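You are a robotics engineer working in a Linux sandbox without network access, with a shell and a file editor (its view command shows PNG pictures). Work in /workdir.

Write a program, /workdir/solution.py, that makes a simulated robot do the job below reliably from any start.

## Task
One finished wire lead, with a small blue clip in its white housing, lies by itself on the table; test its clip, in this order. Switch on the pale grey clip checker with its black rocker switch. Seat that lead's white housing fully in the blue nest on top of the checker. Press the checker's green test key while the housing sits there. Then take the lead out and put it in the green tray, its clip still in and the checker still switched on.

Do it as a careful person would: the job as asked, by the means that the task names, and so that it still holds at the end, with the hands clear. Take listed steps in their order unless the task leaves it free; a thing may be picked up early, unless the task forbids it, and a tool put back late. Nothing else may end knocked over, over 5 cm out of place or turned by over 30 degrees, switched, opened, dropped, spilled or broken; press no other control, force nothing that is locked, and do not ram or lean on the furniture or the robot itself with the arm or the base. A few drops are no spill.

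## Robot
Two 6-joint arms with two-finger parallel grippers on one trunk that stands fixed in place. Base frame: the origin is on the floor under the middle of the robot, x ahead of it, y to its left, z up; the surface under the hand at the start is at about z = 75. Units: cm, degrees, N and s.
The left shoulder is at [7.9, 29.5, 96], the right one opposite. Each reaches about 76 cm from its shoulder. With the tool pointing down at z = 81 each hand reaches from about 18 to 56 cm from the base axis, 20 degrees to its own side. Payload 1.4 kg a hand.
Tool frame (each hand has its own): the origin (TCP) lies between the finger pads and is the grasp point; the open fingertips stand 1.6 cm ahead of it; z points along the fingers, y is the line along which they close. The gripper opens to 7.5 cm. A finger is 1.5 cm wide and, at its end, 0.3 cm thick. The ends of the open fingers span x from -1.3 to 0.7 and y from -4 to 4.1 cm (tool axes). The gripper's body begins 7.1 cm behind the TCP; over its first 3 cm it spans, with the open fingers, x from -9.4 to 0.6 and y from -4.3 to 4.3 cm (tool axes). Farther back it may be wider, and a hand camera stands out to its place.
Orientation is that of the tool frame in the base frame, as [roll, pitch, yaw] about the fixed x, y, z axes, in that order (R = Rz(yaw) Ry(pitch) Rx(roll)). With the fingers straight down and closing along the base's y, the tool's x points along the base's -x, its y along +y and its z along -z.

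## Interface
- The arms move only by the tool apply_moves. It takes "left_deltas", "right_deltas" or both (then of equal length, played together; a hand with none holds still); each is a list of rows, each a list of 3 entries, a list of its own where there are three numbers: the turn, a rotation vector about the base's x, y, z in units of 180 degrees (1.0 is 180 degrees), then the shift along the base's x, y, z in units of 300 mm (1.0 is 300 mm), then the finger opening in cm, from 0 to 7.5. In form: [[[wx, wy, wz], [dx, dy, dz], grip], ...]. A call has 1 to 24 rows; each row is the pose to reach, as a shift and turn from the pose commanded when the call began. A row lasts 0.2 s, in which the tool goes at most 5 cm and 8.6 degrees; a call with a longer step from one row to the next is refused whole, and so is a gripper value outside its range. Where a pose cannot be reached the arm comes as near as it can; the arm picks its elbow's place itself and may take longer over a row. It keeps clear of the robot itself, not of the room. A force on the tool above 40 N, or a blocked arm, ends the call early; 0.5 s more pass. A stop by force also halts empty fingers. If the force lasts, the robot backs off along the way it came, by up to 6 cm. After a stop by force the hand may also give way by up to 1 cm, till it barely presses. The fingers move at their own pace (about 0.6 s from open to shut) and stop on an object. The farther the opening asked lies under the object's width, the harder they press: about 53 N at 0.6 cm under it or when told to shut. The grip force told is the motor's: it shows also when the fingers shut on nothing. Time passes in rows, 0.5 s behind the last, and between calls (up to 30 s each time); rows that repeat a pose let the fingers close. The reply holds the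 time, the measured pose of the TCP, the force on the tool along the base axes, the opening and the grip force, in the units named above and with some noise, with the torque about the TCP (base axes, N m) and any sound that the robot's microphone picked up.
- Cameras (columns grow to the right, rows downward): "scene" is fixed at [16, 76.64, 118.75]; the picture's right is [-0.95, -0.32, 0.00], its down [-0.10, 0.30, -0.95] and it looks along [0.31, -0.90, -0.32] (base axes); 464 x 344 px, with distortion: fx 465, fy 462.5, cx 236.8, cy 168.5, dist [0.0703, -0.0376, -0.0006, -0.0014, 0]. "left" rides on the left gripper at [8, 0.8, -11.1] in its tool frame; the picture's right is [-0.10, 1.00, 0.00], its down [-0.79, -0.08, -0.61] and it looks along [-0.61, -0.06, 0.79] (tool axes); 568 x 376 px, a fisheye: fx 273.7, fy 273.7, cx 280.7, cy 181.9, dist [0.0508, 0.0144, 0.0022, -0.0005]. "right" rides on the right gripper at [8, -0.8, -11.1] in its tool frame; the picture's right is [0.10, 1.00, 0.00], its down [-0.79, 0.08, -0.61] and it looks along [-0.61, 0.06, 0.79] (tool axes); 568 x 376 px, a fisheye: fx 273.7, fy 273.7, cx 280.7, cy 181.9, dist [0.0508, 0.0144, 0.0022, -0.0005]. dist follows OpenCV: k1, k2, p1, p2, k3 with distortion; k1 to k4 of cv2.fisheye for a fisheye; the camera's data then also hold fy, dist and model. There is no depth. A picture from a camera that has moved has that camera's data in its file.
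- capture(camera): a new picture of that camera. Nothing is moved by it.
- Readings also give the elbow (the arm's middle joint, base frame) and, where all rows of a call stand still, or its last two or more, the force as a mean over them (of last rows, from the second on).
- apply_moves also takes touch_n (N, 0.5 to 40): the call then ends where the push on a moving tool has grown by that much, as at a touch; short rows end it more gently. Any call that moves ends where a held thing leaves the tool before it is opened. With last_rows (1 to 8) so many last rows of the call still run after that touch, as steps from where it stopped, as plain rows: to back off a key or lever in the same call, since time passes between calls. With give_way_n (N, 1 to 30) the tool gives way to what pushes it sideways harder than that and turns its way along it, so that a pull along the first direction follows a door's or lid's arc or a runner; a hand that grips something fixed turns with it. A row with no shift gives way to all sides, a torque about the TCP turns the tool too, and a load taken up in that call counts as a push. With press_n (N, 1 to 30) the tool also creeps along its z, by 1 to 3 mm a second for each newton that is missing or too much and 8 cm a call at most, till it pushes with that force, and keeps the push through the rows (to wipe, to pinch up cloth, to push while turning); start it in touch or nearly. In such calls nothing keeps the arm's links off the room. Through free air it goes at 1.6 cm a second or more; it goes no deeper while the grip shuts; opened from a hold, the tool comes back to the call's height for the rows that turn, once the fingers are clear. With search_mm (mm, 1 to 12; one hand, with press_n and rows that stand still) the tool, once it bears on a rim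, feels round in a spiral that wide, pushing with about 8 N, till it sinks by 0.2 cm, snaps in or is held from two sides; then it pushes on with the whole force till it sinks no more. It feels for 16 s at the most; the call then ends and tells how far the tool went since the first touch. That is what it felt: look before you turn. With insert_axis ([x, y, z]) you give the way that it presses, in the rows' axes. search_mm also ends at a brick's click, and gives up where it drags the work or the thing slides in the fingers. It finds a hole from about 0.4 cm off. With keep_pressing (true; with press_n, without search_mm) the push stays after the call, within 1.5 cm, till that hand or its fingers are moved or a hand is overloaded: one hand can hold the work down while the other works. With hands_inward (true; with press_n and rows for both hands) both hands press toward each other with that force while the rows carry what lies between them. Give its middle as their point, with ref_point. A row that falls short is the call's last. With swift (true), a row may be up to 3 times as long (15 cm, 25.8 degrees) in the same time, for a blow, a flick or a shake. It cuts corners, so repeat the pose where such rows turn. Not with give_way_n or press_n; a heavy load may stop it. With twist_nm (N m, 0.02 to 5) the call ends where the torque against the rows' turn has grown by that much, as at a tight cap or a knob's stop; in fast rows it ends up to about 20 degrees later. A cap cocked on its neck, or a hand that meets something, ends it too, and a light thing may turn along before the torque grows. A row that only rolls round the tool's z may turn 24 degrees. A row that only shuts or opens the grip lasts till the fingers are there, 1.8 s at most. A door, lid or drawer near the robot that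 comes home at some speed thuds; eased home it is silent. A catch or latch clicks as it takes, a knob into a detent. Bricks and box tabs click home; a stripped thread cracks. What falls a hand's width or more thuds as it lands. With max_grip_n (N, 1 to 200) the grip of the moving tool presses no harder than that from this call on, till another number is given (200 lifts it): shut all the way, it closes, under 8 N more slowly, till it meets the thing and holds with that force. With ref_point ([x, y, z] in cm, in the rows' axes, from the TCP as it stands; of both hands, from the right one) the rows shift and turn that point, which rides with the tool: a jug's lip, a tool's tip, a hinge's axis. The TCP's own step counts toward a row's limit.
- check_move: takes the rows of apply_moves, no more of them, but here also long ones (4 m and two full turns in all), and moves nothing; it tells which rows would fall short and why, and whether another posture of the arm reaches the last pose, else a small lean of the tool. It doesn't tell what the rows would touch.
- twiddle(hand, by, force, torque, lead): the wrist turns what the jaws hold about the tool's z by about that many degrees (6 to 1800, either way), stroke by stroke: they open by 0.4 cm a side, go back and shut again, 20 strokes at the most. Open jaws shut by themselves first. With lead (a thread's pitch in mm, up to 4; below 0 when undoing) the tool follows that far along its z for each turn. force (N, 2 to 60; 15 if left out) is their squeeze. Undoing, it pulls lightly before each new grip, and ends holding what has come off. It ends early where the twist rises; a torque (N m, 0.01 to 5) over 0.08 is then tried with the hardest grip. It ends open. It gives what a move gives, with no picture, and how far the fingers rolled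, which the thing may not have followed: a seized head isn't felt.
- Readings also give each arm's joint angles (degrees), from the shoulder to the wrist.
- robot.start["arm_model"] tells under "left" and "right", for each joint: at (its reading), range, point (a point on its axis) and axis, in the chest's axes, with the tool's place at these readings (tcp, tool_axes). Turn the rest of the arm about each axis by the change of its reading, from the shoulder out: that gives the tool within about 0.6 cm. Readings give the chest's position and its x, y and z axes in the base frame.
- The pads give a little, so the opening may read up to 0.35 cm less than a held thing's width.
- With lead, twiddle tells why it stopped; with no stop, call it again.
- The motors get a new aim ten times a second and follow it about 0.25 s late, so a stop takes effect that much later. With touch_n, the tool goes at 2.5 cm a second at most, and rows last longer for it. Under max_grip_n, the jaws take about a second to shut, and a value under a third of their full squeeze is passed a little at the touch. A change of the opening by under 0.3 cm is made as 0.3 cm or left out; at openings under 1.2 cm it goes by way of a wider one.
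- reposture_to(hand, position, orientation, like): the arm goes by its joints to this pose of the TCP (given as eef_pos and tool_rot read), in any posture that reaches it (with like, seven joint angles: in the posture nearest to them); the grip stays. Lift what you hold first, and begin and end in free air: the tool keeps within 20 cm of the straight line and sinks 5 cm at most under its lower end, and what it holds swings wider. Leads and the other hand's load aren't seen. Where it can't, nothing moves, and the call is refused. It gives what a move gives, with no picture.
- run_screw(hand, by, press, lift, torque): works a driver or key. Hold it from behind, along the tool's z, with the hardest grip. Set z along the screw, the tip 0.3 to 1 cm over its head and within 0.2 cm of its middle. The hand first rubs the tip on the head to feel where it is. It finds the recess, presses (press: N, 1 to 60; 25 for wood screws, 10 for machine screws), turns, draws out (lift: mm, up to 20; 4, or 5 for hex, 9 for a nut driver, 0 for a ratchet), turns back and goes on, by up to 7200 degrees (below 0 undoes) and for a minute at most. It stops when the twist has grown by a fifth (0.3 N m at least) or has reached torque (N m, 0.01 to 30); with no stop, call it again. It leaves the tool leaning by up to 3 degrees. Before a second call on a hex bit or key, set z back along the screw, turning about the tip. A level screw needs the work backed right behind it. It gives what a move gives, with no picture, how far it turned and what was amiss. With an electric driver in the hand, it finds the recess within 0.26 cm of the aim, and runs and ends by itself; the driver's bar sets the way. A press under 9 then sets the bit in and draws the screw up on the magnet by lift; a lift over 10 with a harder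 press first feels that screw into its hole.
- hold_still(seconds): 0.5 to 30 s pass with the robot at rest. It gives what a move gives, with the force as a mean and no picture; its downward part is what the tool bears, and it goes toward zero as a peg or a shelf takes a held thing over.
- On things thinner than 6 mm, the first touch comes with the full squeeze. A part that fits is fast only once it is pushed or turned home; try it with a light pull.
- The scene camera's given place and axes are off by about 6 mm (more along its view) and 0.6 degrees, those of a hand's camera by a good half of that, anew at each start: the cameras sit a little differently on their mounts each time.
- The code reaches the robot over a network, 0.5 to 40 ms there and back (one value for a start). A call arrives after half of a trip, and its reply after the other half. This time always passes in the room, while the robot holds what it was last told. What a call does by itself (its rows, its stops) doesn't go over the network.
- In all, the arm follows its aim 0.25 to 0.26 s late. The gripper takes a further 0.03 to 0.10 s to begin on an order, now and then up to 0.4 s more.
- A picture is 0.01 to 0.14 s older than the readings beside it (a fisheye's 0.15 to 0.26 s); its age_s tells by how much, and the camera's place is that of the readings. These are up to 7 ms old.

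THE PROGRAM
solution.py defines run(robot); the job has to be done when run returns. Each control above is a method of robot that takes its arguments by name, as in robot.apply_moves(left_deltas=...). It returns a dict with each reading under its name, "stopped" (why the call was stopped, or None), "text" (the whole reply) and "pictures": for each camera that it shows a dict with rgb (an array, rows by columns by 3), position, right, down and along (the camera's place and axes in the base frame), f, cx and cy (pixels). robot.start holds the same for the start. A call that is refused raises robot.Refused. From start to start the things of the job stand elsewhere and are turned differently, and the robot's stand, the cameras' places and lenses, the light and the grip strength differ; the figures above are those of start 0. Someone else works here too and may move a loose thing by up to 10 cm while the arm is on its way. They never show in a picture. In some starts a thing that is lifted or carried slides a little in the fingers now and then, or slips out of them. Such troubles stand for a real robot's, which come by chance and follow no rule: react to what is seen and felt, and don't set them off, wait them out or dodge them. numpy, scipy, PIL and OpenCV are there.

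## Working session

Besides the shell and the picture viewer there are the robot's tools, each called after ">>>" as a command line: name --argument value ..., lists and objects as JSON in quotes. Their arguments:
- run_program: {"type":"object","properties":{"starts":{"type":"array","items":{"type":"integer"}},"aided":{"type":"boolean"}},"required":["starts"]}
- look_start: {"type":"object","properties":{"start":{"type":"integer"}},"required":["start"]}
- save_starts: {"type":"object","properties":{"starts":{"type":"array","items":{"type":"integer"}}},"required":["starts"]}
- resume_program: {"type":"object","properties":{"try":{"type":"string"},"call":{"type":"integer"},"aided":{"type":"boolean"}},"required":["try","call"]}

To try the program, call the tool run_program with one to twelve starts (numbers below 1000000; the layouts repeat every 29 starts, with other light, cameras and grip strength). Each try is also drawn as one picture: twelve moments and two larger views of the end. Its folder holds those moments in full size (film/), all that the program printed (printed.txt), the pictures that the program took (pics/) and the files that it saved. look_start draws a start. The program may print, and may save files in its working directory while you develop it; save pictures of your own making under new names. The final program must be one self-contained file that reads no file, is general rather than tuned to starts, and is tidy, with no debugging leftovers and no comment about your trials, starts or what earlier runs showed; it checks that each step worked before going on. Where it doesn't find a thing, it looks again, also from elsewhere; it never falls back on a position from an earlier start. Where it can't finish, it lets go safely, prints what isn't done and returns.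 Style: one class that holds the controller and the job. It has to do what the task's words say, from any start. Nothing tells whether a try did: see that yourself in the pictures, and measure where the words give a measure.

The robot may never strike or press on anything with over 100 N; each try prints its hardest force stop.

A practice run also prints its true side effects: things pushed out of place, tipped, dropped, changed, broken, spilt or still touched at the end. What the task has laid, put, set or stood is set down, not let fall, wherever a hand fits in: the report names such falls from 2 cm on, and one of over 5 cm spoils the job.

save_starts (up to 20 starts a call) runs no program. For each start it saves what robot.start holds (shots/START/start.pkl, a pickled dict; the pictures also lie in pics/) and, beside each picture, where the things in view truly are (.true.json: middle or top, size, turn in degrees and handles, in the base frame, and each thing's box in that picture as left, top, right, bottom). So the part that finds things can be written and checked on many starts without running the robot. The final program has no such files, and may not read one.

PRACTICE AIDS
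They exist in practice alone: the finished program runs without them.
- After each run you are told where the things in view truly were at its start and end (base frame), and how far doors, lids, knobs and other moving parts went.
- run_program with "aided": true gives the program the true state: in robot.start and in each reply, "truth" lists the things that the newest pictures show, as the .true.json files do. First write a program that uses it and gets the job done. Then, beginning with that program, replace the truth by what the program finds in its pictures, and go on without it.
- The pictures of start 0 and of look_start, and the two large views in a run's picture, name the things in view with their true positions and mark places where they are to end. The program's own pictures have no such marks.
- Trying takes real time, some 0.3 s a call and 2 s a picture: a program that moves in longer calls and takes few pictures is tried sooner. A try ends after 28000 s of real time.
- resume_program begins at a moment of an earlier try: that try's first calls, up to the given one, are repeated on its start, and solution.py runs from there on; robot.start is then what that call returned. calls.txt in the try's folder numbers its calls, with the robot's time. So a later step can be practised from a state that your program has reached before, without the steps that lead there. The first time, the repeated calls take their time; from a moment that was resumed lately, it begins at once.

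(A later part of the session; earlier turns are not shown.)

View /workdir/pics/p.png

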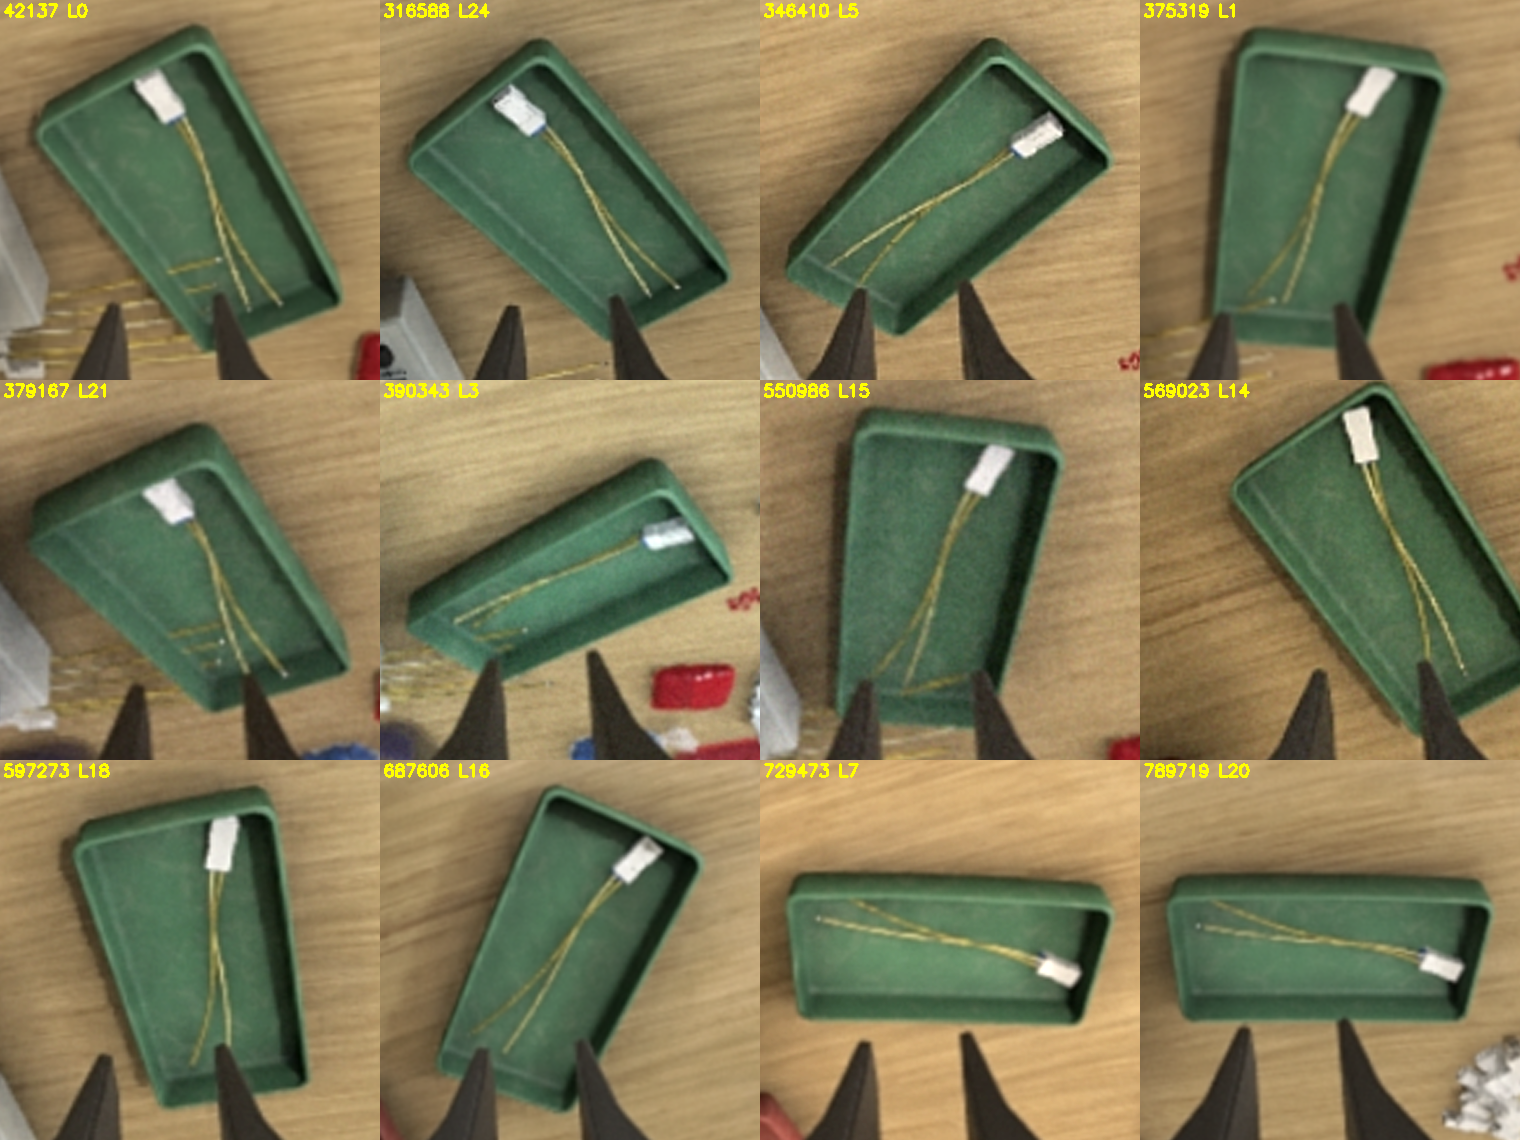

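```bash
cd /workdir && sed -n 1,470p solution.py
```

```text
"""Tests the clip of the lone wire lead in the clip checker, then lays the lead in the green tray.

Units are cm and degrees. A pose is a 4 x 4 matrix. The housing's frame has x toward its nose and y across its
width. The checker's frame has its origin in the middle of the nest's mouth, z up and the test key toward -x.
"""
from itertools import product
from types import SimpleNamespace

import cv2
import numpy as np
from scipy.optimize import least_squares
from scipy.spatial.transform import Rotation

HANDS = ("left", "right")
MOST_STEPS, MOST_TROUBLES = 40, 9
TABLE = 75.0
TABLE_AREA = (15, 80), (-40, 40)
SEARCH_PLACES = [(x, y) for x in (58, 38) for y in (0, 18, -18)]

HOUSING = np.array([1.2, 0.55, 0.4])  # half sizes, as for all boxes below
BODY_AT, BODY = np.array([0, 0, -0.06]), np.array([1.2, 0.55, 0.34])  # the housing without its latch
CLIP_AT, CLIP = np.array([-1.325, 0, 0.1]), np.array([0.125, 0.42, 0.17])
NOSE, WIRE_END = np.array([1.2, 0, 0]), np.array([-13.8, 1.4, 0])
TRAY, TRAY_WALL, TRAY_FLOOR = np.array([8.3, 4.25, 1.3]), 0.25, -0.9
NEST_HEIGHT, NEST_DEPTH, DECK = 5.7, 1.3, -1.645
NEST, MOUTH = np.array([1.49, 1.59, -DECK / 2]), np.array([0.475, 0.615])
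CASE_AT, CASE = np.array([-1.22, -3.16, (DECK - NEST_HEIGHT) / 2]), np.array([4.97, 6.46, (DECK + NEST_HEIGHT) / 2])
KEY_TOP, KEY_RADIUS = np.array([-3.9, -3.2, -0.8]), 0.8
ROCKER_AT, ROCKER, ROCKER_TILT = np.array([-3.9, 0.61, DECK]), np.array([0.684, 1.087, 0.537]), 12.0
LAMPS = {"no clip": (-1.75, -5.0, -1.57), "pass": (-0.28, -5.0, -1.57), "power": (1.19, -5.0, -1.57)}
LAMP_RADIUS = 0.3

TIP_Z, TIP_FRONT, TIP_BACK = 1.6, 0.59, -0.52  # the end of a finger, in the tool's frame
WRIST_TO_TCP, WRIST_LINK, FOREARM_BEND = np.array([4.4, 0.0, 16.63]), 7.4, 13.76
HULL = np.array([(x, y, z) for x, z in ((0.6, 1.6), (0.6, -7.1), (-9.4, -7.1)) for y in (-4.4, 4.4)]
                + [(9.5, 0, -10), (9.5, 0, -12.3)])  # corners of the open gripper and of its camera
FINGERTIP = np.array([TIP_FRONT, 0, TIP_Z])
WIDE_OPEN, AJAR, SLACK = 7.5, 2.8, 2.0
EMPTY, EDGEWISE, OVERFULL = 0.35, 0.8, 1.5  # openings that tell what shut fingers hold
FINGERS = np.array([(x, side * (SLACK / 2 + 0.3 + 0.2 * back), TIP_Z - back) for back in np.arange(0, 6, 0.25)
                    for side in (-1, 1) for x in (TIP_FRONT, TIP_BACK - 0.88 * back)])
PLAY = np.array([0.18, 0.7, 0.45, 0.4, 0.33, 0.3])  # degrees by which friction holds each joint short of its aim
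STIFFNESS = np.array([8000, 8000, 8000, 1000, 1000, 1000])  # of the joints, in N cm a radian
PACE = np.array([3.5, 3.5, 3.5, 6, 6, 6])  # degrees a row that the joints keep up with
JOINTS = [0, 1, 3, 4, 5, 6]  # the third of the seven readings belongs to no joint
X, Y, Z = np.eye(3)


# ---------------------------------------------------------------- geometry

def unit(v):
    return v / np.linalg.norm(v, axis=-1, keepdims=True)


def turn(axis, degrees):
    """The rotation matrix about the x (0), y (1) or z (2) axis."""
    c, s = np.cos(np.radians(degrees)), np.sin(np.radians(degrees))
    i, j = (axis + 1) % 3, (axis + 2) % 3
    matrix = np.eye(3)
    matrix[i, i], matrix[i, j], matrix[j, i], matrix[j, j] = c, -s, s, c
    return matrix


def pose(position=(0, 0, 0), rotation=np.eye(3)):
    matrix = np.eye(4)
    matrix[:3, :3], matrix[:3, 3] = rotation, position
    return matrix


def inverse(frame):
    return pose(-frame[:3, 3] @ frame[:3, :3], frame[:3, :3].T)


def place(frame, points):
    return np.asarray(points, float) @ frame[:3, :3].T + frame[:3, 3]


def shifted(frame, shift):
    return pose(frame[:3, 3] + shift, frame[:3, :3])


def nudged(frame, step):
    """The frame after a shift (step[:3]) and a turn (step[3:]) along its own axes."""
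    return frame @ pose(step[:3], cv2.Rodrigues(np.radians(step[3:]))[0])


def difference(frame, other):
    """The step that nudges one frame into the other."""
    between = inverse(frame) @ other
    return np.r_[between[:3, 3], Rotation.from_matrix(between[:3, :3]).as_rotvec(degrees=True)]


def heading(vector):
    return np.degrees(np.arctan2(vector[1], vector[0]))


def level(frame, height=None):
    return pose((*frame[:2, 3], frame[2, 3] if height is None else height), turn(2, heading(frame[:3, 0])))


def first(results):
    return next((result for result in results if result is not None), None)


def facing(tilt, yaw):
    """The tool's rotation when it is raised from straight down by tilt, toward yaw, its camera underneath."""
    return turn(2, yaw) @ turn(1, 180 - tilt)


FLIP = pose(rotation=turn(0, 180))


# ---------------------------------------------------------------- kinematics

def read_arm(start, hand):
    """An arm's build and state. Its offsets, shift and mount stand for the errors of its readings."""
    model = start["arm_model"][hand]
    points = np.array(model["point"]) + start["chest position"]
    arm = SimpleNamespace(
        name=hand, side=1 if hand == "left" else -1, base=np.r_[points[0, :2], points[1, 2]],
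        shoulder=np.linalg.norm(points[1, :2] - points[0, :2]), upper=np.linalg.norm(points[3] - points[1]),
        fore=np.linalg.norm(points[4] - points[3]), limits=np.array(model["range"])[JOINTS],
        offsets=np.zeros(6), shift=np.zeros(3), mount=read_mount(start, hand), mount_share=0.0,
        opening=start[hand + "_gripper_width"], grip=WIDE_OPEN, load=np.zeros(6), held=None, parked=False)
    arm.q = arm.aim = read_joints(arm, start)
    return arm


def forward(arm, q):
    pitches = np.radians([q[1], q[1] + q[2] - FOREARM_BEND, q[1] + q[2] + q[3]])
    links = np.array([arm.upper, arm.fore, WRIST_LINK])
    swing = turn(2, -arm.side * q[0])
    wrist = swing @ [arm.shoulder + links @ np.sin(pitches), 0, links @ np.cos(pitches)]
    rotation = swing @ turn(1, q[1] + q[2] + q[3]) @ turn(0, arm.side * (90 - q[4])) @ turn(2, -arm.side * q[5])
    return pose(arm.base + wrist + rotation @ WRIST_TO_TCP, rotation)


def backward(arm, tool):
    """The joint angles for a pose of the tool; NaN where the arm is too short."""
    wrist = place(tool, -WRIST_TO_TCP) - arm.base
    swing = heading(wrist)
    m = turn(2, -swing) @ tool[:3, :3]
    pitch = np.arctan2(m[0, 2], m[2, 2]) % (2 * np.pi)
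    lean, roll = np.degrees([np.arcsin(np.clip(-m[1, 2], -1, 1)), np.arctan2(m[1, 0], m[1, 1])])
    out = np.hypot(*wrist[:2]) - arm.shoulder - WRIST_LINK * np.sin(pitch)
    up = wrist[2] - WRIST_LINK * np.cos(pitch)
    cosine = (out ** 2 + up ** 2 - arm.upper ** 2 - arm.fore ** 2) / (2 * arm.upper * arm.fore)
    if abs(cosine) > 1:
        return np.full(6, np.nan)
    bend = np.arccos(cosine)
    shoulder = np.degrees(np.arctan2(out, up) - np.arctan2(arm.fore * np.sin(bend), arm.upper + arm.fore * cosine))
    elbow = np.degrees(bend) + FOREARM_BEND
    return np.array([-arm.side * swing, shoulder, elbow, np.degrees(pitch) - shoulder - elbow,
                     90 - arm.side * lean, -arm.side * roll])


def tool_pose(arm, q):
    """Where the tool truly is at these readings."""
    return shifted(forward(arm, q + arm.offsets), arm.shift)


def joints_for(arm, tool):
    return backward(arm, shifted(tool, -arm.shift)) - arm.offsets


def jacobian(arm, q, point=(0, 0, 0)):
    """Shift of a point of the tool and turn of the tool, along the base's axes, for a degree of each joint."""
    tool = forward(arm, q) @ pose(point)
    steps = np.array([difference(tool, forward(arm, q + 0.01 * joint) @ pose(point)) for joint in np.eye(6)]) / 0.01
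    return np.kron(np.eye(2), tool[:3, :3]) @ steps.T


def read_joints(arm, reply):
    """The joint angles, which are read to a tenth of a degree, made finer by the reading of the tool's place."""
    q = np.array(reply[arm.name + "_joint angles"])[JOINTS]
    slopes = jacobian(arm, q)[:3]
    miss = reply[arm.name + "_eef_pos"] - forward(arm, q)[:3, 3]
    return q + slopes.T @ np.linalg.solve(slopes @ slopes.T + 0.2 * np.eye(3), miss)


def parking(arm):
    return pose(arm.base + (22, 2 * arm.side, 2), facing(0, 0))


def lowest(tool):
    return place(tool, HULL)[:, 2].min()


def joint_room(arm, q):
    """Degrees left to the nearest joint limit or to a stretched elbow; below zero where q cannot be taken."""
    if np.isnan(q).any():
        return -1.0
    return min((q - arm.limits[:, 0]).min(), (arm.limits[:, 1] - q).min(), (q[2] - FOREARM_BEND - 8) / 2)


# ---------------------------------------------------------------- cameras

def read_tool(reply, hand):
    rotation = Rotation.from_euler("xyz", reply[hand + "_tool_rot"], degrees=True)
    return pose(reply[hand + "_eef_pos"], rotation.as_matrix())


def read_mount(start, hand):
    """The pose of a hand's camera on its gripper, as the robot gives it."""
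    picture = start["pictures"][hand]
    u, _, w = np.linalg.svd(np.array([picture["right"], picture["down"], picture["along"]], float).T)
    return inverse(read_tool(start, hand)) @ pose(picture["position"], u @ w)


def read_view(picture, arm):
    """A hand camera's picture in linear and in log light, with its lens and the arm's state when it was taken."""
    linear = (np.asarray(picture["rgb"], np.float32) / 255) ** 2.2
    return SimpleNamespace(
        linear=linear, log=np.log(cv2.GaussianBlur(linear, (0, 0), 0.8) + 0.004), size=np.array(linear.shape[1::-1]),
        focal=np.array([picture["f"], picture["fy"]]), middle=np.array([picture["cx"], picture["cy"]]),
        lens=np.r_[np.asarray(picture["dist"], float)[::-1], 1.0], arm=arm, q=arm.q, opening=arm.opening)


def camera_pose(view):
    return tool_pose(view.arm, view.q) @ view.arm.mount


def project(view, points):
    """Pixels of points in the camera's frame."""
    radius = np.hypot(points[..., 0], points[..., 1]) + 1e-9
    theta = np.arctan2(radius, points[..., 2])
    scale = theta * np.polyval(view.lens, np.minimum(theta, 1.6) ** 2) / radius
    return points[..., :2] * scale[..., None] * view.focal + view.middle


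def in_picture(view, pixels, margin=3):
    return np.all((pixels >= margin) & (pixels < view.size - margin), axis=-1)


def sample(image, pixels, how=cv2.INTER_LINEAR):
    return cv2.remap(image, pixels.astype(np.float32), None, how, borderMode=cv2.BORDER_REPLICATE)


def gripper_mask(view):
    """Where the camera's own gripper covers the picture."""
    mask = np.zeros(view.size[::-1], np.uint8)
    half, to_camera = view.opening / 2, inverse(view.arm.mount)
    pieces = [[(x, y, z) for x in (-9, 1.2) for y in (-5.5, 0, 5.5) for z in (-6.0, -9)]]
    for side in (-1, 1):
        pieces.append([(x, side * (half + out), z) for x, out, z in (
            (0.7, -0.1, 1.7), (0.7, 0.45, 1.7), (-0.6, -0.1, 1.7), (-4.5, -0.1, -2.5), (-8, -0.1, -6),
            (0.8, -0.1, -6), (0.8, 2.2, -6))])
    for piece in pieces:
        cv2.fillConvexPoly(mask, cv2.convexHull(project(view, place(to_camera, piece)).round().astype(np.int32)), 1)
    mask[int(project(view, place(to_camera, [0, 0, -6.5]))[1]):] = 1
    return mask


def top_view(view, height, step, area=TABLE_AREA):
    """The picture laid on a level plane: its points, their log colours and which of them the camera sees."""
    xs, ys = (np.arange(low, high, step) for low, high in area)
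    points = np.stack(np.broadcast_arrays(xs[None], ys[:, None], height), -1)
    pixels = project(view, place(inverse(camera_pose(view)), points))
    seen = in_picture(view, pixels) & (sample(gripper_mask(view), pixels, cv2.INTER_NEAREST) == 0)
    return points, sample(view.log, pixels), seen


# ---------------------------------------------------------------- outlines
# An outline is what an eye sees of a thing's edges, in the thing's frame: an array of rows that hold a point, the
# outward direction there, and the mix of red, green and blue that grows in that direction, or ANY change of colour.

ANY = (0, 0, 0)


def outline(points, outward, mix):
    points = np.reshape(points, (-1, 3))
    return np.hstack([points, np.reshape(outward, (-1, 3)), np.tile(np.asarray(mix, float), (len(points), 1))])


def edge_outline(eye, start, end, inside, mix, count, span=(0.15, 0.85)):
    start, end = np.asarray(start, float), np.asarray(end, float)
    points = start + np.linspace(*span, count)[:, None] * (end - start)
    outward = unit(np.cross(end - start, points - eye))
    return outline(points, outward * np.sign(((points - inside) * outward).sum(1))[:, None], mix)


def box_outline(eye, frame, half, bevel, mix, count, standing=False):
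    """The silhouette of a box with rounded edges; a standing box has sharp edges at its foot."""
    eye, parts = place(inverse(frame), eye), [np.zeros((0, 9))]
    for along, sign_a, sign_b in product(range(3), (-1, 1), (-1, 1)):
        a, b = (along + 1) % 3, (along + 2) % 3
        if (sign_a * eye[a] > half[a]) == (sign_b * eye[b] > half[b]):
            continue
        corner = np.zeros(3)
        corner[[a, b]] = sign_a, sign_b
        radius = 0 if standing and corner[2] < 0 else bevel
        middle, reach = corner * (half - radius), np.eye(3)[along] * (half[along] - bevel)
        part = edge_outline(eye, middle - reach, middle + reach, middle - corner, mix, count, (0.1, 0.9))
        parts.append(outline(place(frame, part[:, :3] + radius * part[:, 3:6]), part[:, 3:6] @ frame[:3, :3].T, mix))
    return np.vstack(parts)


def face_outline(eye, half, height, mix, counts):
    """The four edges of a level rectangle."""
    corners = [(sx * half[0], sy * half[1], height) for sx, sy in ((1, -1), (1, 1), (-1, 1), (-1, -1))]
    return np.vstack([edge_outline(eye, corners[i], corners[(i + 1) % 4], height * Z, mix, counts[i % 2], (0.2, 0.8))
                      for i in range(4)])


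def key_outline(eye):
    parts = []
    for side, height, bevel in ((0, KEY_TOP[2], 0.12), (180, DECK, 0.0)):
        around = np.radians(heading(KEY_TOP - eye) + side + np.linspace(-77, 77, 10))
        radial = np.c_[np.cos(around), np.sin(around), 0 * around]
        points = np.r_[KEY_TOP[:2], height - bevel] + (KEY_RADIUS - bevel) * radial
        outward = unit(np.cross(np.cross(Z, radial), points - eye))
        outward *= np.sign((outward * (radial + (Z if bevel else -Z))).sum(1))[:, None]
        parts.append(outline(points + bevel * outward, outward, (1, 0, 0)))
    return np.vstack(parts)


def lamp_outline(eye, middle):
    across = unit(np.cross(middle - eye, Z))
    around = np.linspace(0, 2 * np.pi, 8, endpoint=False)[:, None]
    outward = np.cos(around) * across + np.sin(around) * np.cross(unit(middle - eye), across)
    return outline(middle + LAMP_RADIUS * outward, outward, (0, 0, 1))


def behind_box(eye, points, frame, half):
    """Which points a box hides from the eye."""
    eye, points = place(inverse(frame), eye), place(inverse(frame), points)
    way = points - eye + 1e-9
    crossings = np.array([(-half - eye) / way, (half - eye) / way])
    enter = crossings.min(0).max(1)
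    return (enter < crossings.max(0).min(1)) & (enter < 0.995)


def checker_outline(eye, lit):
    rocker = pose(ROCKER_AT, turn(0, ROCKER_TILT if "power" in lit else -ROCKER_TILT))
    nest = pose((0, 0, DECK / 2))
    case = box_outline(eye, pose(CASE_AT), CASE, 0.47, (0, 0, -1), 14)
    parts = [np.vstack([box_outline(eye, nest, NEST, 0.04, (1, 0, 0), 8, standing=True),
                        face_outline(eye, MOUTH, 0, (0, 0.5, 0.5), (5, 5))[:20 if eye[2] > 3 else 0]]),
             key_outline(eye), box_outline(eye, rocker, ROCKER, 0.12, (0.3, 0.4, 0.3), 5),
             np.vstack([lamp_outline(eye, np.array(middle)) for name, middle in LAMPS.items() if name not in lit])]
    parts = [part[part[:, 2] > DECK - 0.02] for part in parts] + [case[case[:, 2] > 0.5 - NEST_HEIGHT]]
    solids = [(nest, NEST + 0.1), (pose(KEY_TOP - 0.45 * Z), np.array([0.8, 0.8, 0.55])), (rocker, ROCKER + 0.1)]
    for i, (frame, half) in enumerate(solids):
        parts = [part if k == i else part[~behind_box(eye, part[:, :3], frame, half)] for k, part in enumerate(parts)]
    return np.vstack(parts)


def finger_outline(eye, opening):
    parts, mix = [], (0.3, 0.4, 0.3)
    for side in (-1, 1):
        y = side * opening / 2
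        front, back, outer = (TIP_FRONT, y, TIP_Z), (TIP_BACK, y, TIP_Z), (TIP_FRONT, y + side * 0.3, TIP_Z)
        inside = np.array([0, y + side * 0.4, 0])
        parts += [edge_outline(eye, front, outer, inside, mix, 3, (0.35, 0.65)),
                  edge_outline(eye, front, back, inside, mix, 4, (0.3, 0.8)),
                  edge_outline(eye, back, (TIP_BACK - 1.32, y, 0.1), inside, mix, 6, (0.2, 1.0)),
                  edge_outline(eye, outer, (TIP_FRONT + 0.05, y + side * 0.747, -1.2), inside, mix, 8, (0.15, 0.9))]
    return np.vstack(parts)


def draw_outline(view, in_camera, shape, masked):
    """The edges of a thing that are in the picture, with their pixels and their outward directions there."""
    edges = shape(inverse(in_camera)[:3, 3])
    pixels = project(view, place(in_camera, edges[:, :3]))
    normals = unit(project(view, place(in_camera, edges[:, :3] + 0.02 * edges[:, 3:6])) - pixels)
    keep = in_picture(view, pixels)
    if masked and len(edges):
        keep &= sample(gripper_mask(view), pixels[None], cv2.INTER_NEAREST)[0] == 0
    return edges[keep], pixels[keep], normals[keep]


def match_outline(view, guess, shape, reach, depths=(0,), yaws=(0,), masked=True):
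    """Slides an outline over the picture; gives the thing's pose in the camera where the contrast fits best."""
    best, stride = (-np.inf, guess), 1 if reach <= 12 else 2
    shifts = np.array(list(product(range(-reach, reach + 1, stride), repeat=2)))
    for depth, yaw in product(depths, yaws):
        trial = shifted(guess, depth * unit(guess[:3, 3])) @ pose(rotation=turn(2, yaw))
        edges, pixels, normals = draw_outline(view, trial, shape, masked)
        if len(edges) < 8:
            continue
        spots = pixels + shifts[:, None]
        change = sample(view.log, spots + 1.5 * normals) - sample(view.log, spots - 1.5 * normals)
        either = np.tanh(np.linalg.norm(change, axis=2) / 0.6) * np.where(change.sum(2) < 0, 0.6, 0.4)
        rise = np.where(edges[:, 6:].any(1), (change * edges[:, 6:]).sum(2), either)
        scores = np.clip(rise, -0.4, 0.6).mean(1)
        if scores.max() > best[0]:
            near = project(view, trial[:3, 3] + 0.01 * np.eye(3)) - project(view, trial[:3, 3])
            best = scores.max(), shifted(trial, 0.01 * np.linalg.pinv(near.T) @ shifts[scores.argmax()])
    return best[1]


def find_edges(view, edges, pixels, normals, reach):
    """Along each normal, the offset of the steepest rise, and whether there is a clear one."""
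    steps = np.arange(-reach - 1, reach + 1.01, 0.25)
    line = pixels[:, None] + steps[:, None] * normals[:, None]
    along = (normals[:, ::-1] * (1, -1))[:, None]
    colours = sum(sample(view.linear, line + k * along, cv2.INTER_CUBIC) for k in (-1, 0, 1))
    inner, outer = colours[:, :len(steps) // 3].mean(1) + 0.01, colours[:, -len(steps) // 3:].mean(1) + 0.01
    change = unit((outer - inner + 1e-6) / (outer + inner) ** 2)
    mix = np.where(edges[:, 6:].any(1, keepdims=True), edges[:, 6:], change)
    profile = (colours * mix[:, None]).sum(2)
    hue = mix.sum(1) == 0  # such an edge is not to be mistaken for a shadow's
    profile[hue] /= colours[hue].sum(2) + 0.1
    rise = profile[:, 4:] - profile[:, :-4]
    rows, peak = np.arange(len(edges)), rise[:, 2:-2].argmax(1) + 2
    before, top, after = rise[rows, peak - 2], rise[rows, peak], rise[rows, peak + 2]
    offsets = steps[peak + 2] + 0.25 * (after - before) / np.maximum(2 * top - before - after, 1e-6)
    return offsets, (top >= np.maximum(before, after)) & (top > 0.05 * np.abs(profile).mean(1) + 0.002)


def fit_outline(view, to_camera, shape, guess, spread, reaches, prior=None, masked=True):
    """Fits a thing's pose, in the frame that to_camera starts from, to its edges in a picture.

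    shape gives the thing's outline for an eye; spread says how far the pose may lie from the prior. Gives the pose,
    its covariance and the share of the outline that was found."""
    frame, prior, stiffness = guess, guess if prior is None else prior, np.diag(1 / np.square(spread))
    information, share = stiffness, 0.0
    for reach in reaches:
        edges, pixels, normals = draw_outline(view, to_camera @ frame, shape, masked)
        if len(edges) < 8:
            break
        offsets, clear = find_edges(view, edges, pixels, normals, reach)

        def misses(trial):
            moves = project(view, place(to_camera @ trial, edges[:, :3])) - pixels
            return ((moves * normals).sum(1) - offsets)[clear]

        for _ in range(3):
            miss = misses(frame)
            slopes = np.array([misses(nudged(frame, 1e-3 * axis)) - miss for axis in np.eye(6)]) / 1e-3
            weights = (1 + (miss / (0.35 * reach)) ** 2) ** -2 / 0.5 ** 2
            information = (slopes * weights) @ slopes.T + stiffness
            pull = stiffness @ difference(frame, prior) - slopes @ (weights * miss)
            frame = nudged(frame, np.linalg.solve(information, pull))
        share = np.sum(np.abs(misses(frame)) < 0.7) / len(edges)
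    return SimpleNamespace(pose=frame, covariance=np.linalg.inv(information), share=share)


def fit_standing(view, guess, shape, reach, yaws, play, reaches):
    """Fits a thing that stands level near the guess, its height uncertain by play. Gives its pose and its share."""
    camera = camera_pose(view)
    start = camera @ match_outline(view, inverse(camera) @ guess, shape, reach, yaws=yaws)
    sight = start[:3, 3] - camera[:3, 3]
    start = shifted(start, sight * (guess[2, 3] - start[2, 3]) / sight[2])
    fit = fit_outline(view, inverse(camera), shape, start, [2, 2, play, 0.4, 0.4, 12], reaches)
    return level(fit.pose), fit.share


def fit_mount(view, mount):
    """Where the camera truly sits on its gripper, from the fingertips in its picture."""
    def shape(eye):
        return finger_outline(eye, view.opening)

    rough = match_outline(view, inverse(mount), shape, 20, depths=(-0.8, -0.4, 0, 0.4, 0.8), masked=False)
    fit = fit_outline(view, pose(), shape, rough, [0.5] * 3 + [0.01, 0.01, 0.2], (3, 2, 1.5), masked=False)
    return inverse(fit.pose), fit.share


# ---------------------------------------------------------------- finding things

def grid(xs, ys):
    return np.array(list(product(xs, ys)), float)


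def match_pattern(view, height, step, contrasts, yaws, needed=1.0):
    """Scores a pattern at every place of a level plane; gives the places, the best scores and their yaws.

    A contrast holds points inside, points outside, and the mix of log colours by which they differ by about 1. The
    weakest contrast counts. Of each set of points the needed share must be in view."""
    points, colours, seen = top_view(view, height, step)
```

```bash
cd /workdir && sed -n 471,900p solution.py
```

```text
    pad = int(max(np.linalg.norm(np.vstack(c[:2]), axis=1).max() for c in contrasts) / step) + 2
    # Summed over points, the imaginary part of these maps counts the points that are in view.
    maps = [np.pad(np.complex64(seen * (colours @ np.float32(mix) + 1j)), pad) for *_, mix in contrasts]
    best, best_yaw = np.zeros(seen.shape), np.zeros(seen.shape)
    for yaw in yaws:
        def mean(image, spots):
            cells = pad + np.rint(spots @ turn(2, yaw)[:2, :2].T / step).astype(int)
            total = sum(image[row:row + seen.shape[0], col:col + seen.shape[1]] for col, row in cells)
            return total.real / np.where(total.imag >= needed * len(spots), total.imag, np.nan)

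        score = np.min([mean(image, inside) - mean(image, outside)
                        for image, (inside, outside, _) in zip(maps, contrasts)], 0)
        best_yaw[score > best] = yaw
        best = np.fmax(best, score)
    return points, best, best_yaw


def peaks(points, scores, yaws, least, apart, count):
    """The level poses at the highest scores."""
    scores = scores.copy()
    for _ in range(count):
        at = np.unravel_index(scores.argmax(), scores.shape)
        if scores[at] < least:
            return
        scores[np.linalg.norm(points - points[at], axis=2) < apart] = 0
        yield pose(points[at], turn(2, yaws[at]))


def fit_checker(view, guess, lit, rough):
    """The checker's pose in the camera, from a rough or a close guess in the base frame; None if it isn't there."""
    def shape(eye):
        return checker_outline(eye, lit)

    start = inverse(camera_pose(view)) @ guess
    depths = np.linalg.norm(start[:3, 3]) * np.array((-0.08, -0.04, 0, 0.04, 0.08) if rough else (-0.02, 0, 0.02))
    start = match_outline(view, start, shape, 18 if rough else 10, depths, range(-20, 21, 5) if rough else (0,))
    fit = fit_outline(view, pose(), shape, start, [2] * 3 + [5] * 3, (4, 3, 2, 1.5))
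    return fit if fit.share > 0.6 else None


def lit_lamps(view, checker):
    """The lamps that are not darker than the deck beside them."""
    to_camera = inverse(camera_pose(view)) @ checker
    lamps = np.array(list(LAMPS.values())) + 0.12 * Z
    own, deck = sample(view.log, project(view, place(to_camera, [lamps, lamps + 1.2 * Y]))).max(2)
    return {name for name, light in zip(LAMPS, own) if light > np.median(deck) - 0.1}


def spot_checker(view):
    """Rough poses at which a green key and a blue nest stand on a pale deck."""
    key, nest = grid([KEY_TOP[0]], [KEY_TOP[1]]), grid((-0.8, 0.8), (-0.8, 0.8))
    deck = np.array([(-3.9, -1.5), (-3.9, -4.9), (-1.9, -3.2), (0.5, -3.4), (-4.5, -7)])
    contrasts = [(key, deck, (-0.8, 0.8, 0)), (nest, deck, (-1, 0, 1)), (deck, nest, (0.7, 0, 0))]
    found = match_pattern(view, TABLE + NEST_HEIGHT - 0.7, 0.3, contrasts, range(0, 360, 10))
    return [shifted(spot, 0.7 * Z) for spot in peaks(*found, 0.4, 3, 3)]


def spot_housings(view):
    """Rough poses of white housings that lie by themselves, near enough to be made out; each comes both ways round."""
    height, body = TABLE + 0.6, grid((-0.7, 0, 0.7), [0])
    beside = [grid((-0.7, 0, 0.7), [y]) for y in (-1.3, 1.3)] + [grid([x], (-0.4, 0.4)) for x in (-2.1, 2.1)]
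    contrasts = [(body, side, (0, 0, 1)) for side in beside] + [(body, np.vstack(beside[:2]), (-1, 0.5, 1))]
    points, scores, yaws = match_pattern(view, height, 0.15, contrasts, range(0, 180, 10))
    scores[np.linalg.norm(points - camera_pose(view)[:3, 3], axis=2) > 45] = 0
    _, colours, seen = top_view(view, height, 0.15)
    blue, tint = colours[..., 2], colours[..., 2] - colours[..., 0]
    for spot in peaks(points, scores, yaws, 0.4, 2, 6):
        distance = np.linalg.norm(points - spot[:3, 3], axis=2)
        own = distance < 0.4
        white = seen & (blue > blue[own].mean() - 0.5) & (abs(tint - tint[own].mean()) < 0.3)
        if white[(distance > 2.2) & (distance < 4)].mean() < 0.03:
            yield from (spot, spot @ pose(rotation=turn(2, 180)))


def housing_outline(eye):
    """The housing's silhouette and its rear edge; from the latch's side also the clip, which the wires hide below."""
    body = box_outline(eye, pose(BODY_AT), BODY, 0.02, ANY, 10)
    corners = BODY_AT + BODY * [(-1, side * 0.8, np.sign(eye[2])) for side in (-1, 1)]
    rear = edge_outline(eye, *corners, corners.mean(0) + X, (-1, 0, 1) if eye[2] > 0 else ANY, 10)
    clip = box_outline(eye, pose(CLIP_AT), CLIP, 0.02, (1, 0, -1), 6)
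    clip = clip[~behind_box(eye, clip[:, :3], pose(BODY_AT), BODY) & (clip[:, 0] < -BODY[0] - 0.05) & (eye[2] > 0)]
    return np.vstack([body[body[:, 0] > 0.05 - BODY[0]], rear, clip])


def body_outline(eye):
    return box_outline(eye, pose(), BODY, 0.02, ANY, 10)


def colours_at(view, frame, xs, ys, z):
    """The log colours on a level grid of a frame, a row for each y."""
    points = [[(x, y, z) for x in xs] for y in ys]
    return sample(view.log, project(view, place(inverse(camera_pose(view)) @ frame, points)))


def blueness(view, frame, xs, z):
    """The greatest excess of blue over red among some places along a frame's x."""
    return (colours_at(view, frame, xs, (-0.2, 0, 0.2), z) @ (-1, 0, 1)).mean(0).max()


def shows_clip(view, housing):
    """Whether a housing's rear end is bluer than its middle and its nose; from afar the clip blurs into the table."""
    ends = np.linspace(1.0, 1.75, 6)
    margin = np.interp(np.linalg.norm(housing[:3, 3] - camera_pose(view)[:3, 3]), (20, 32), (0.9, 0.25))
    return blueness(view, housing, -ends, 0.2) > blueness(view, housing, [0, *ends], 0.2) + margin


def shows_wire(view, housing):
    """Whether a yellow streak leads away from a housing's rear end, straight or bent."""
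    rears = [housing @ pose(-NOSE, turn(2, bend)) for bend in range(-40, 41, 10)]
    along, across = np.linspace(-0.8, -2, 7), np.linspace(-0.9, 0.9, 13)
    yellow = np.array([colours_at(view, rear, along, across, -0.1).mean(1) @ (0, 1, -1) for rear in rears])
    return np.any(yellow[:, 3:-3].max(1) > yellow[:, [0, -1]].max(1) + 0.1)


def fit_lying_housing(view, guesses, table, reach, yaws):
    """The pose of the lead's housing near one of the guesses, or None. Lying latch down, it hides its clip."""
    for shape, guess in product((housing_outline, body_outline), guesses):
        housing, share = fit_standing(view, level(guess, table + HOUSING[2]), shape, reach, yaws, 0.05, (3, 2, 1.5))
        if share > 0.35 and shows_wire(view, housing):
            if shows_clip(view, housing):
                return housing
            if shape is body_outline:
                return housing @ FLIP
    return None


def nest_is_filled(view, checker):
    """Whether something far less blue than the nest's front stands in its mouth."""
    mouth, front = (blueness(view, checker, [x], z) for x, z in ((-HOUSING[2], 0.2), (-NEST[0], -0.5)))
    return mouth < front - 0.5


def fit_held_housing(view, guess, reach):
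    """The pose of a housing that fingers hold near the guess; None if there is none."""
    to_camera = inverse(camera_pose(view))
    start = camera_pose(view) @ match_outline(view, to_camera @ guess, housing_outline, reach, masked=False)
    fit = fit_outline(view, to_camera, housing_outline, start, [0.5] * 3 + [1] * 3, (3, 2, 1.5), guess, masked=False)
    return fit.pose if fit.share > 0.5 else None


def tray_outline(eye):
    """The tray's silhouette without its upright corners, which are rounded off."""
    edges = box_outline(eye, pose(), TRAY, 0.25, (1, -1, 0), 12)
    return edges[abs(edges[:, 2]) > TRAY[2] - 0.4]


def fit_tray(view, guess):
    """The pose of the green tray's middle, if it stands near the guess."""
    tray, share = fit_standing(view, level(guess, TABLE + TRAY[2]), tray_outline, 24, range(-8, 9, 2), 0.1, (5, 3, 2))
    return tray if share > 0.3 else None


def shows_all_sides(view, tray):
    """Whether the green ends at each side of a tray that is in view; one that was moved along itself fits at two."""
    edges, pixels, normals = draw_outline(view, inverse(camera_pose(view)) @ tray, tray_outline, True)
    inner, outer = sample(view.log, pixels + 6 * np.array([-normals, normals])) @ (-1, 1, 0)
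    sides = [sign * edges[:, axis] > TRAY[axis] - 0.3 for axis, sign in product((0, 1), (-1, 1))]
    return all(np.percentile((inner - outer)[side], 70) > 0.25 for side in sides if side.sum() > 7)


def find_tray(view):
    """The pose of the green tray's middle; None if too little of it is in view."""
    long, short, green = (-6, -3, 0, 3, 6), (-2.5, 0, 2.5), (-1, 1, 0)
    walls = [(grid(long, [3.2 * side]), grid(long, [6 * side]), green) for side in (-1, 1)]
    walls.append((grid((-7.2, 7.2), short), grid((-10, 10), short), green))
    spots = peaks(*match_pattern(view, TABLE + TRAY[2], 0.3, walls, range(0, 180, 4), 0.5), 0.5, 5, 2)
    return first(fit_tray(view, spot) for spot in spots)


def find_filled_tray(view):
    """The pose of the green tray's middle, if something white is seen through its opening."""
    tray = find_tray(view)
    if tray is None:
        return None
    points, colours, seen = top_view(view, TABLE + 2 * TRAY[2], 0.1, tray[:2, 3:] + (-10, 10))
    inside = seen & np.all(abs(place(inverse(tray), points)[..., :2]) < TRAY[:2] - 0.6, axis=2)
    white = inside & np.all(colours - np.median(colours[inside], axis=0) > (1.0, 0.3, 0.5), axis=2)
    return tray if cv2.erode(white.astype(np.uint8), np.ones((6, 6))).any() else None


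# ---------------------------------------------------------------- grips, as poses of the tool on the housing

SEATED = pose((0, 0, HOUSING[0] - NEST_DEPTH), turn(1, 90))  # in the checker's frame: nose down, latch at its mark
LEANING, UPRIGHT = (7, 9), (0, 0)
ROCKING = (8, 0), (16, 0), (-8, 0), (-16, 0)
NOSE_TILT = 15
EASY_LAYING = 40


def entering(side, corner, lean):
    """The housing's pose in the checker's frame as it leans, forward and sideways, on a corner of its nose.

    The corner's place counts from the corner of the mouth that it is to find."""
    signs = np.array([1, side, 1])
    tilt = turn(1, lean[0]) @ turn(0, -side * lean[1])
    return pose(signs * (np.r_[MOUTH, 0] + corner), tilt @ SEATED[:3, :3]) @ pose(-signs * HOUSING)


def grip_at(corner, rotation):
    """The tool's pose with the front corner of its fingertips at a point."""
    return pose(corner - rotation @ (TIP_FRONT, 0, TIP_Z), rotation)


def nose_grip(tilt):
    """On the nose half, from the latch's side."""
    return grip_at((0.2 + 0.65 * np.tan(np.radians(tilt)), 0, -HOUSING[2]), facing(tilt, 0))


def reversed_nose_grip(tilt):
    """On the nose half, from the latch's side, with the camera over the nose."""
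    return grip_at((1.25, 0, -HOUSING[2]), facing(tilt, 180))


def rear_grip(tilt=60):
    """On the rear end, from the side opposite the latch; with the nose down the tool is raised by tilt."""
    return grip_at((-0.35, 0, 0.25), turn(1, -90) @ facing(tilt, 0))


def on_nose(held):
    return place(inverse(held), TIP_Z * Z)[0] > 0


def can_pass(held):
    """Whether the fingers leave room for a second pair; those of a reversed nose grip slope over the rear half."""
    return not on_nose(held) or held[0, 0] < 0


def second_grip(held):
    """The grip for the other hand: on the half and from the side that the first hand leaves free."""
    grip = rear_grip() if on_nose(held) else reversed_nose_grip(NOSE_TILT)
    return grip if grip[2, 2] * held[2, 2] < 0 else FLIP @ grip


def layings(held):
    """Costs and poses of the tool, in a tray's frame, with the housing on the floor and the gripper clear of the tray.

    The wire best falls inside from a lead that is let go flat, unrolled, along the diagonal and close to the wall."""
    chord, room = turn(2, heading(NOSE - WIRE_END)).T, TRAY[:2] - TRAY_WALL - (0, 0.4)
    for rise, roll, skew in product(range(-15, 80, 5), range(-180, 180, 15), range(-14, 15, 7)):
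        nose = (room[0] - 0.4) * np.array([1, np.tan(np.radians(skew)), 0])
        housing = pose(nose, turn(2, skew) @ turn(1, rise) @ turn(0, roll) @ chord) @ pose(-NOSE)
        tool = housing @ inverse(held)
        under_housing, under_fingers = housing[2, 3] - abs(housing[2, :3]) @ HOUSING, place(tool, FINGERS)[:, 2].min()
        tool = shifted(tool, (TRAY_FLOOR - min(under_housing, under_fingers)) * Z)
        if under_fingers > under_housing - 0.7 and place(tool, HULL[2:])[:, 2].min() > TRAY[2] + 1.5:
            inside = np.array([point[:2] for point in place(tool, FINGERS) if point[2] < TRAY[2] + 0.4] + [(0, 0)])
            away = np.minimum(room - inside.max(0), 0) + np.maximum(-room - inside.min(0), 0)
            cost = max(rise, -rise / 2) + 80 * np.sin(np.radians(roll)) ** 2 + (14 - abs(skew)) / 2
            yield cost + abs(away) @ (50, 10), shifted(tool, (*away, 0))


def centred(held):
    """A housing's pose in the tool's frame once the fingers have squared it between them."""
    nose = unit(held[:3, 0] * (1, 0, 1))
    across = Y * np.sign(held[1, 1])
    return pose(held[:3, 3] * (1, 0, 1), np.c_[nose, across, np.cross(nose, across)])


def viewpoint(arm, target, distance, slant, yaw, roll=0):
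    """The tool's pose from which its camera sees a point clear of the fingers; slant counts from straight down."""
    sight = facing(slant, yaw) @ turn(2, roll)
    rotation = sight @ turn(1, 22)
    return pose(target - distance * sight[:, 2] - rotation @ arm.mount[:3, 3], rotation)


# ---------------------------------------------------------------- the job

class ClipTest:
    """Drives the two arms and does the job. A step that fails raises RuntimeError."""

    def __init__(self, robot):
        self.robot = robot
        self.arms = [read_arm(robot.start, hand) for hand in HANDS]
        self.checker = self.tray = self.lead = None  # where each was last seen
        self.free_place = None
        self.sightings, self.lit = [], set()
        self.surveyed = self.seated = self.tested = self.in_tray = False
        for arm in self.arms:
            self.learn_mount(read_view(robot.start["pictures"][arm.name], arm))

    # ------------------------------------------------------------ controller

    def tool(self, arm):
        return tool_pose(arm, arm.q)

    def other(self, arm):
        return self.arms[arm is self.arms[0]]

    def room(self, arm, *tools):
        return min(joint_room(arm, joints_for(arm, tool)) for tool in tools)

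    def reach(self, arm, tool):
        q = joints_for(arm, tool)
        if joint_room(arm, q) < 1:
            raise RuntimeError(f"the {arm.name} arm cannot reach")
        return q

    def take_reply(self, arm, aim, reply):
        """Notes the readings after a move to an aim, and raises what went wrong in it."""
        trouble = reply["stopped"] or ("the arm fell short" if "out of reach" in reply["text"] else None)
        arm.aim = read_joints(arm, reply) if trouble else aim
        for each in self.arms:
            opening = reply[each.name + "_gripper_width"]
            if each.held is not None and opening < EMPTY < each.opening:
                trouble = "the housing slipped out of the fingers"
            each.q, each.opening = read_joints(each, reply), opening
        if trouble:
            raise RuntimeError(trouble)

    def send(self, arm, aims):
        """Plays joint aims, one a row."""
        arm.parked = False
        for at in range(0, len(aims), 24):
            start, part = forward(arm, arm.aim), aims[at:at + 24]
            tools = [forward(arm, q) for q in part]
            rows = [[(Rotation.from_matrix(tool[:3, :3] @ start[:3, :3].T).as_rotvec() / np.pi).tolist(),
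                     ((tool[:3, 3] - start[:3, 3]) / 30).tolist(), arm.grip] for tool in tools]
            self.take_reply(arm, part[-1], self.robot.apply_moves(**{arm.name + "_deltas": rows}))

    def follow(self, arm, goals, loads=np.zeros((1, 6)), hold=0):
        """Takes the joints through goals; each aim leads its goal by the friction that holds the joint back."""
        before = np.array([arm.q] * 3 + goals)[:-3]
        aims = list(goals + PLAY * np.tanh((goals - before) / 0.15) + loads)
        arm.load = loads[-1]
        self.send(arm, aims + aims[-1:] * hold)

    def slide(self, arm, tool, step=1.2):
        """Moves the tool along a straight line, slowing toward its end."""
        start = self.tool(arm)
        way = difference(start, tool)
        count = int(2.1 * (np.linalg.norm(way / (1, 1, 1, 3, 3, 3)) / step) ** 0.8) + 1
        shares = np.sin(np.pi / 2 * np.arange(1, count + 1) / count)
        self.follow(arm, [self.reach(arm, nudged(start, way * share)) for share in shares])

    def settle(self, arm, tool, within):
        """Works the joints through their friction until the fingertips are at their place."""
        for _ in range(8):
            miss = difference(self.tool(arm) @ pose(FINGERTIP), tool @ pose(FINGERTIP))
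            if np.linalg.norm(miss[:3]) < within and np.linalg.norm(miss[3:]) < 1:
                return
            self.slide(arm, tool)

    def push(self, arm, point, *stages):
        """Goes through stages: a pose, the force that a point of the tool is to exert there, and a number of rows.

        The joints are soft, so each is aimed past its goal by as much as that force bends it."""
        goals, loads = [arm.q], [arm.load]
        for tool, force, rows in stages:
            goal = self.reach(arm, tool)
            load = np.degrees(force @ np.degrees(jacobian(arm, goal, point)[:3]) / STIFFNESS)
            goals += list(np.linspace(goals[-1], goal, rows + 1)[1:])
            loads += list(np.linspace(loads[-1], load, rows + 1)[1:])
        self.follow(arm, goals[1:], np.array(loads[1:]))

    def route(self, arm, start, end, splits=2):
        """Joint goals from one free pose to another, by a way that doesn't sag toward the table."""
        tools = [tool_pose(arm, q) for q in np.linspace(start, end, 41)]
        heights = np.array([lowest(tool) for tool in tools])
        sag = min(heights[0], heights[-1], TABLE + 12) - heights.min()
        if sag > 1 and splits:
            via = joints_for(arm, shifted(tools[heights.argmin()], (sag + 2) * Z))
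            if joint_room(arm, via) > 1:
                return self.route(arm, start, via, splits - 1) + self.route(arm, via, end, splits - 1)
        shift, twist = np.linalg.norm([difference(a, b).reshape(2, 3) for a, b in zip(tools, tools[1:])], axis=2).max(0)
        count = int(max(40 * shift / 3.3, 40 * twist / 6, *abs(end - start) / PACE)) + 3
        even = np.arange(1, count + 1) / count
        return list(start + (even / 2 + (1 - np.cos(np.pi * even)) / 4)[:, None] * (end - start))

    def travel(self, arm, tool):
        self.follow(arm, self.route(arm, arm.q, self.reach(arm, tool)), hold=3)

    def go(self, arm, tool):
        """Travels to a pose once the other arm is out of the way."""
        self.park(self.other(arm))
        self.travel(arm, tool)

    def park(self, arm):
        if not arm.parked:
            self.travel(arm, parking(arm))
            arm.parked = True

    def reset_aim(self, arm):
        """Names the parking pose outright; after a move that fell short, it is not known what the rows count from."""
        q = self.reach(arm, parking(arm))
        tool = forward(arm, q)
        self.take_reply(arm, q, self.robot.reposture_to(
            hand=arm.name, position=tool[:3, 3].tolist(), like=np.insert(q, 2, 0).tolist(),
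            orientation=Rotation.from_matrix(tool[:3, :3]).as_euler("xyz", degrees=True).tolist()))

    def back_off(self, arm, distance):
        self.slide(arm, self.tool(arm) @ pose(-distance * Z))

    def set_grip(self, arm, opening):
        if arm.grip != opening:
            arm.grip = opening
            self.send(arm, [arm.aim] * 3)

    def grasp(self, arm, housing):
        """Shuts the fingers on a housing whose pose is known."""
        held = centred(inverse(self.tool(arm)) @ housing)
        self.set_grip(arm, 0.0)
        if not EMPTY < arm.opening < OVERFULL:
            self.set_grip(arm, AJAR)
            raise RuntimeError("the fingers missed the housing")
        arm.held = held if arm.opening > EDGEWISE else held @ pose(rotation=turn(0, 90))

    def release(self, arm, opening=AJAR):
        self.lead, arm.held = self.tool(arm) @ arm.held, None
        self.set_grip(arm, opening)

    def look(self, arm):
        view = read_view(self.robot.capture(camera=arm.name)["pictures"][arm.name], arm)
        self.learn_mount(view)
        return view

    # ------------------------------------------------------------ finding things

    def learn_mount(self, view):
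        arm = view.arm
        if arm.mount_share < 0.85 and view.opening > 6:
            mount, share = fit_mount(view, arm.mount)
            if share > max(arm.mount_share, 0.5):
                arm.mount, arm.mount_share = mount, share

    def search(self, name, find, arm, near=None):
        """Looks at one place after another, the last known one first, until find gives something."""
        start = arm.base if near is None else near[:3, 3]
        places = sorted(SEARCH_PLACES, key=lambda point: np.linalg.norm(point - start[:2]))
        for point in ([] if near is None else [start]) + places:
            point = np.array([*point[:2], TABLE])
```

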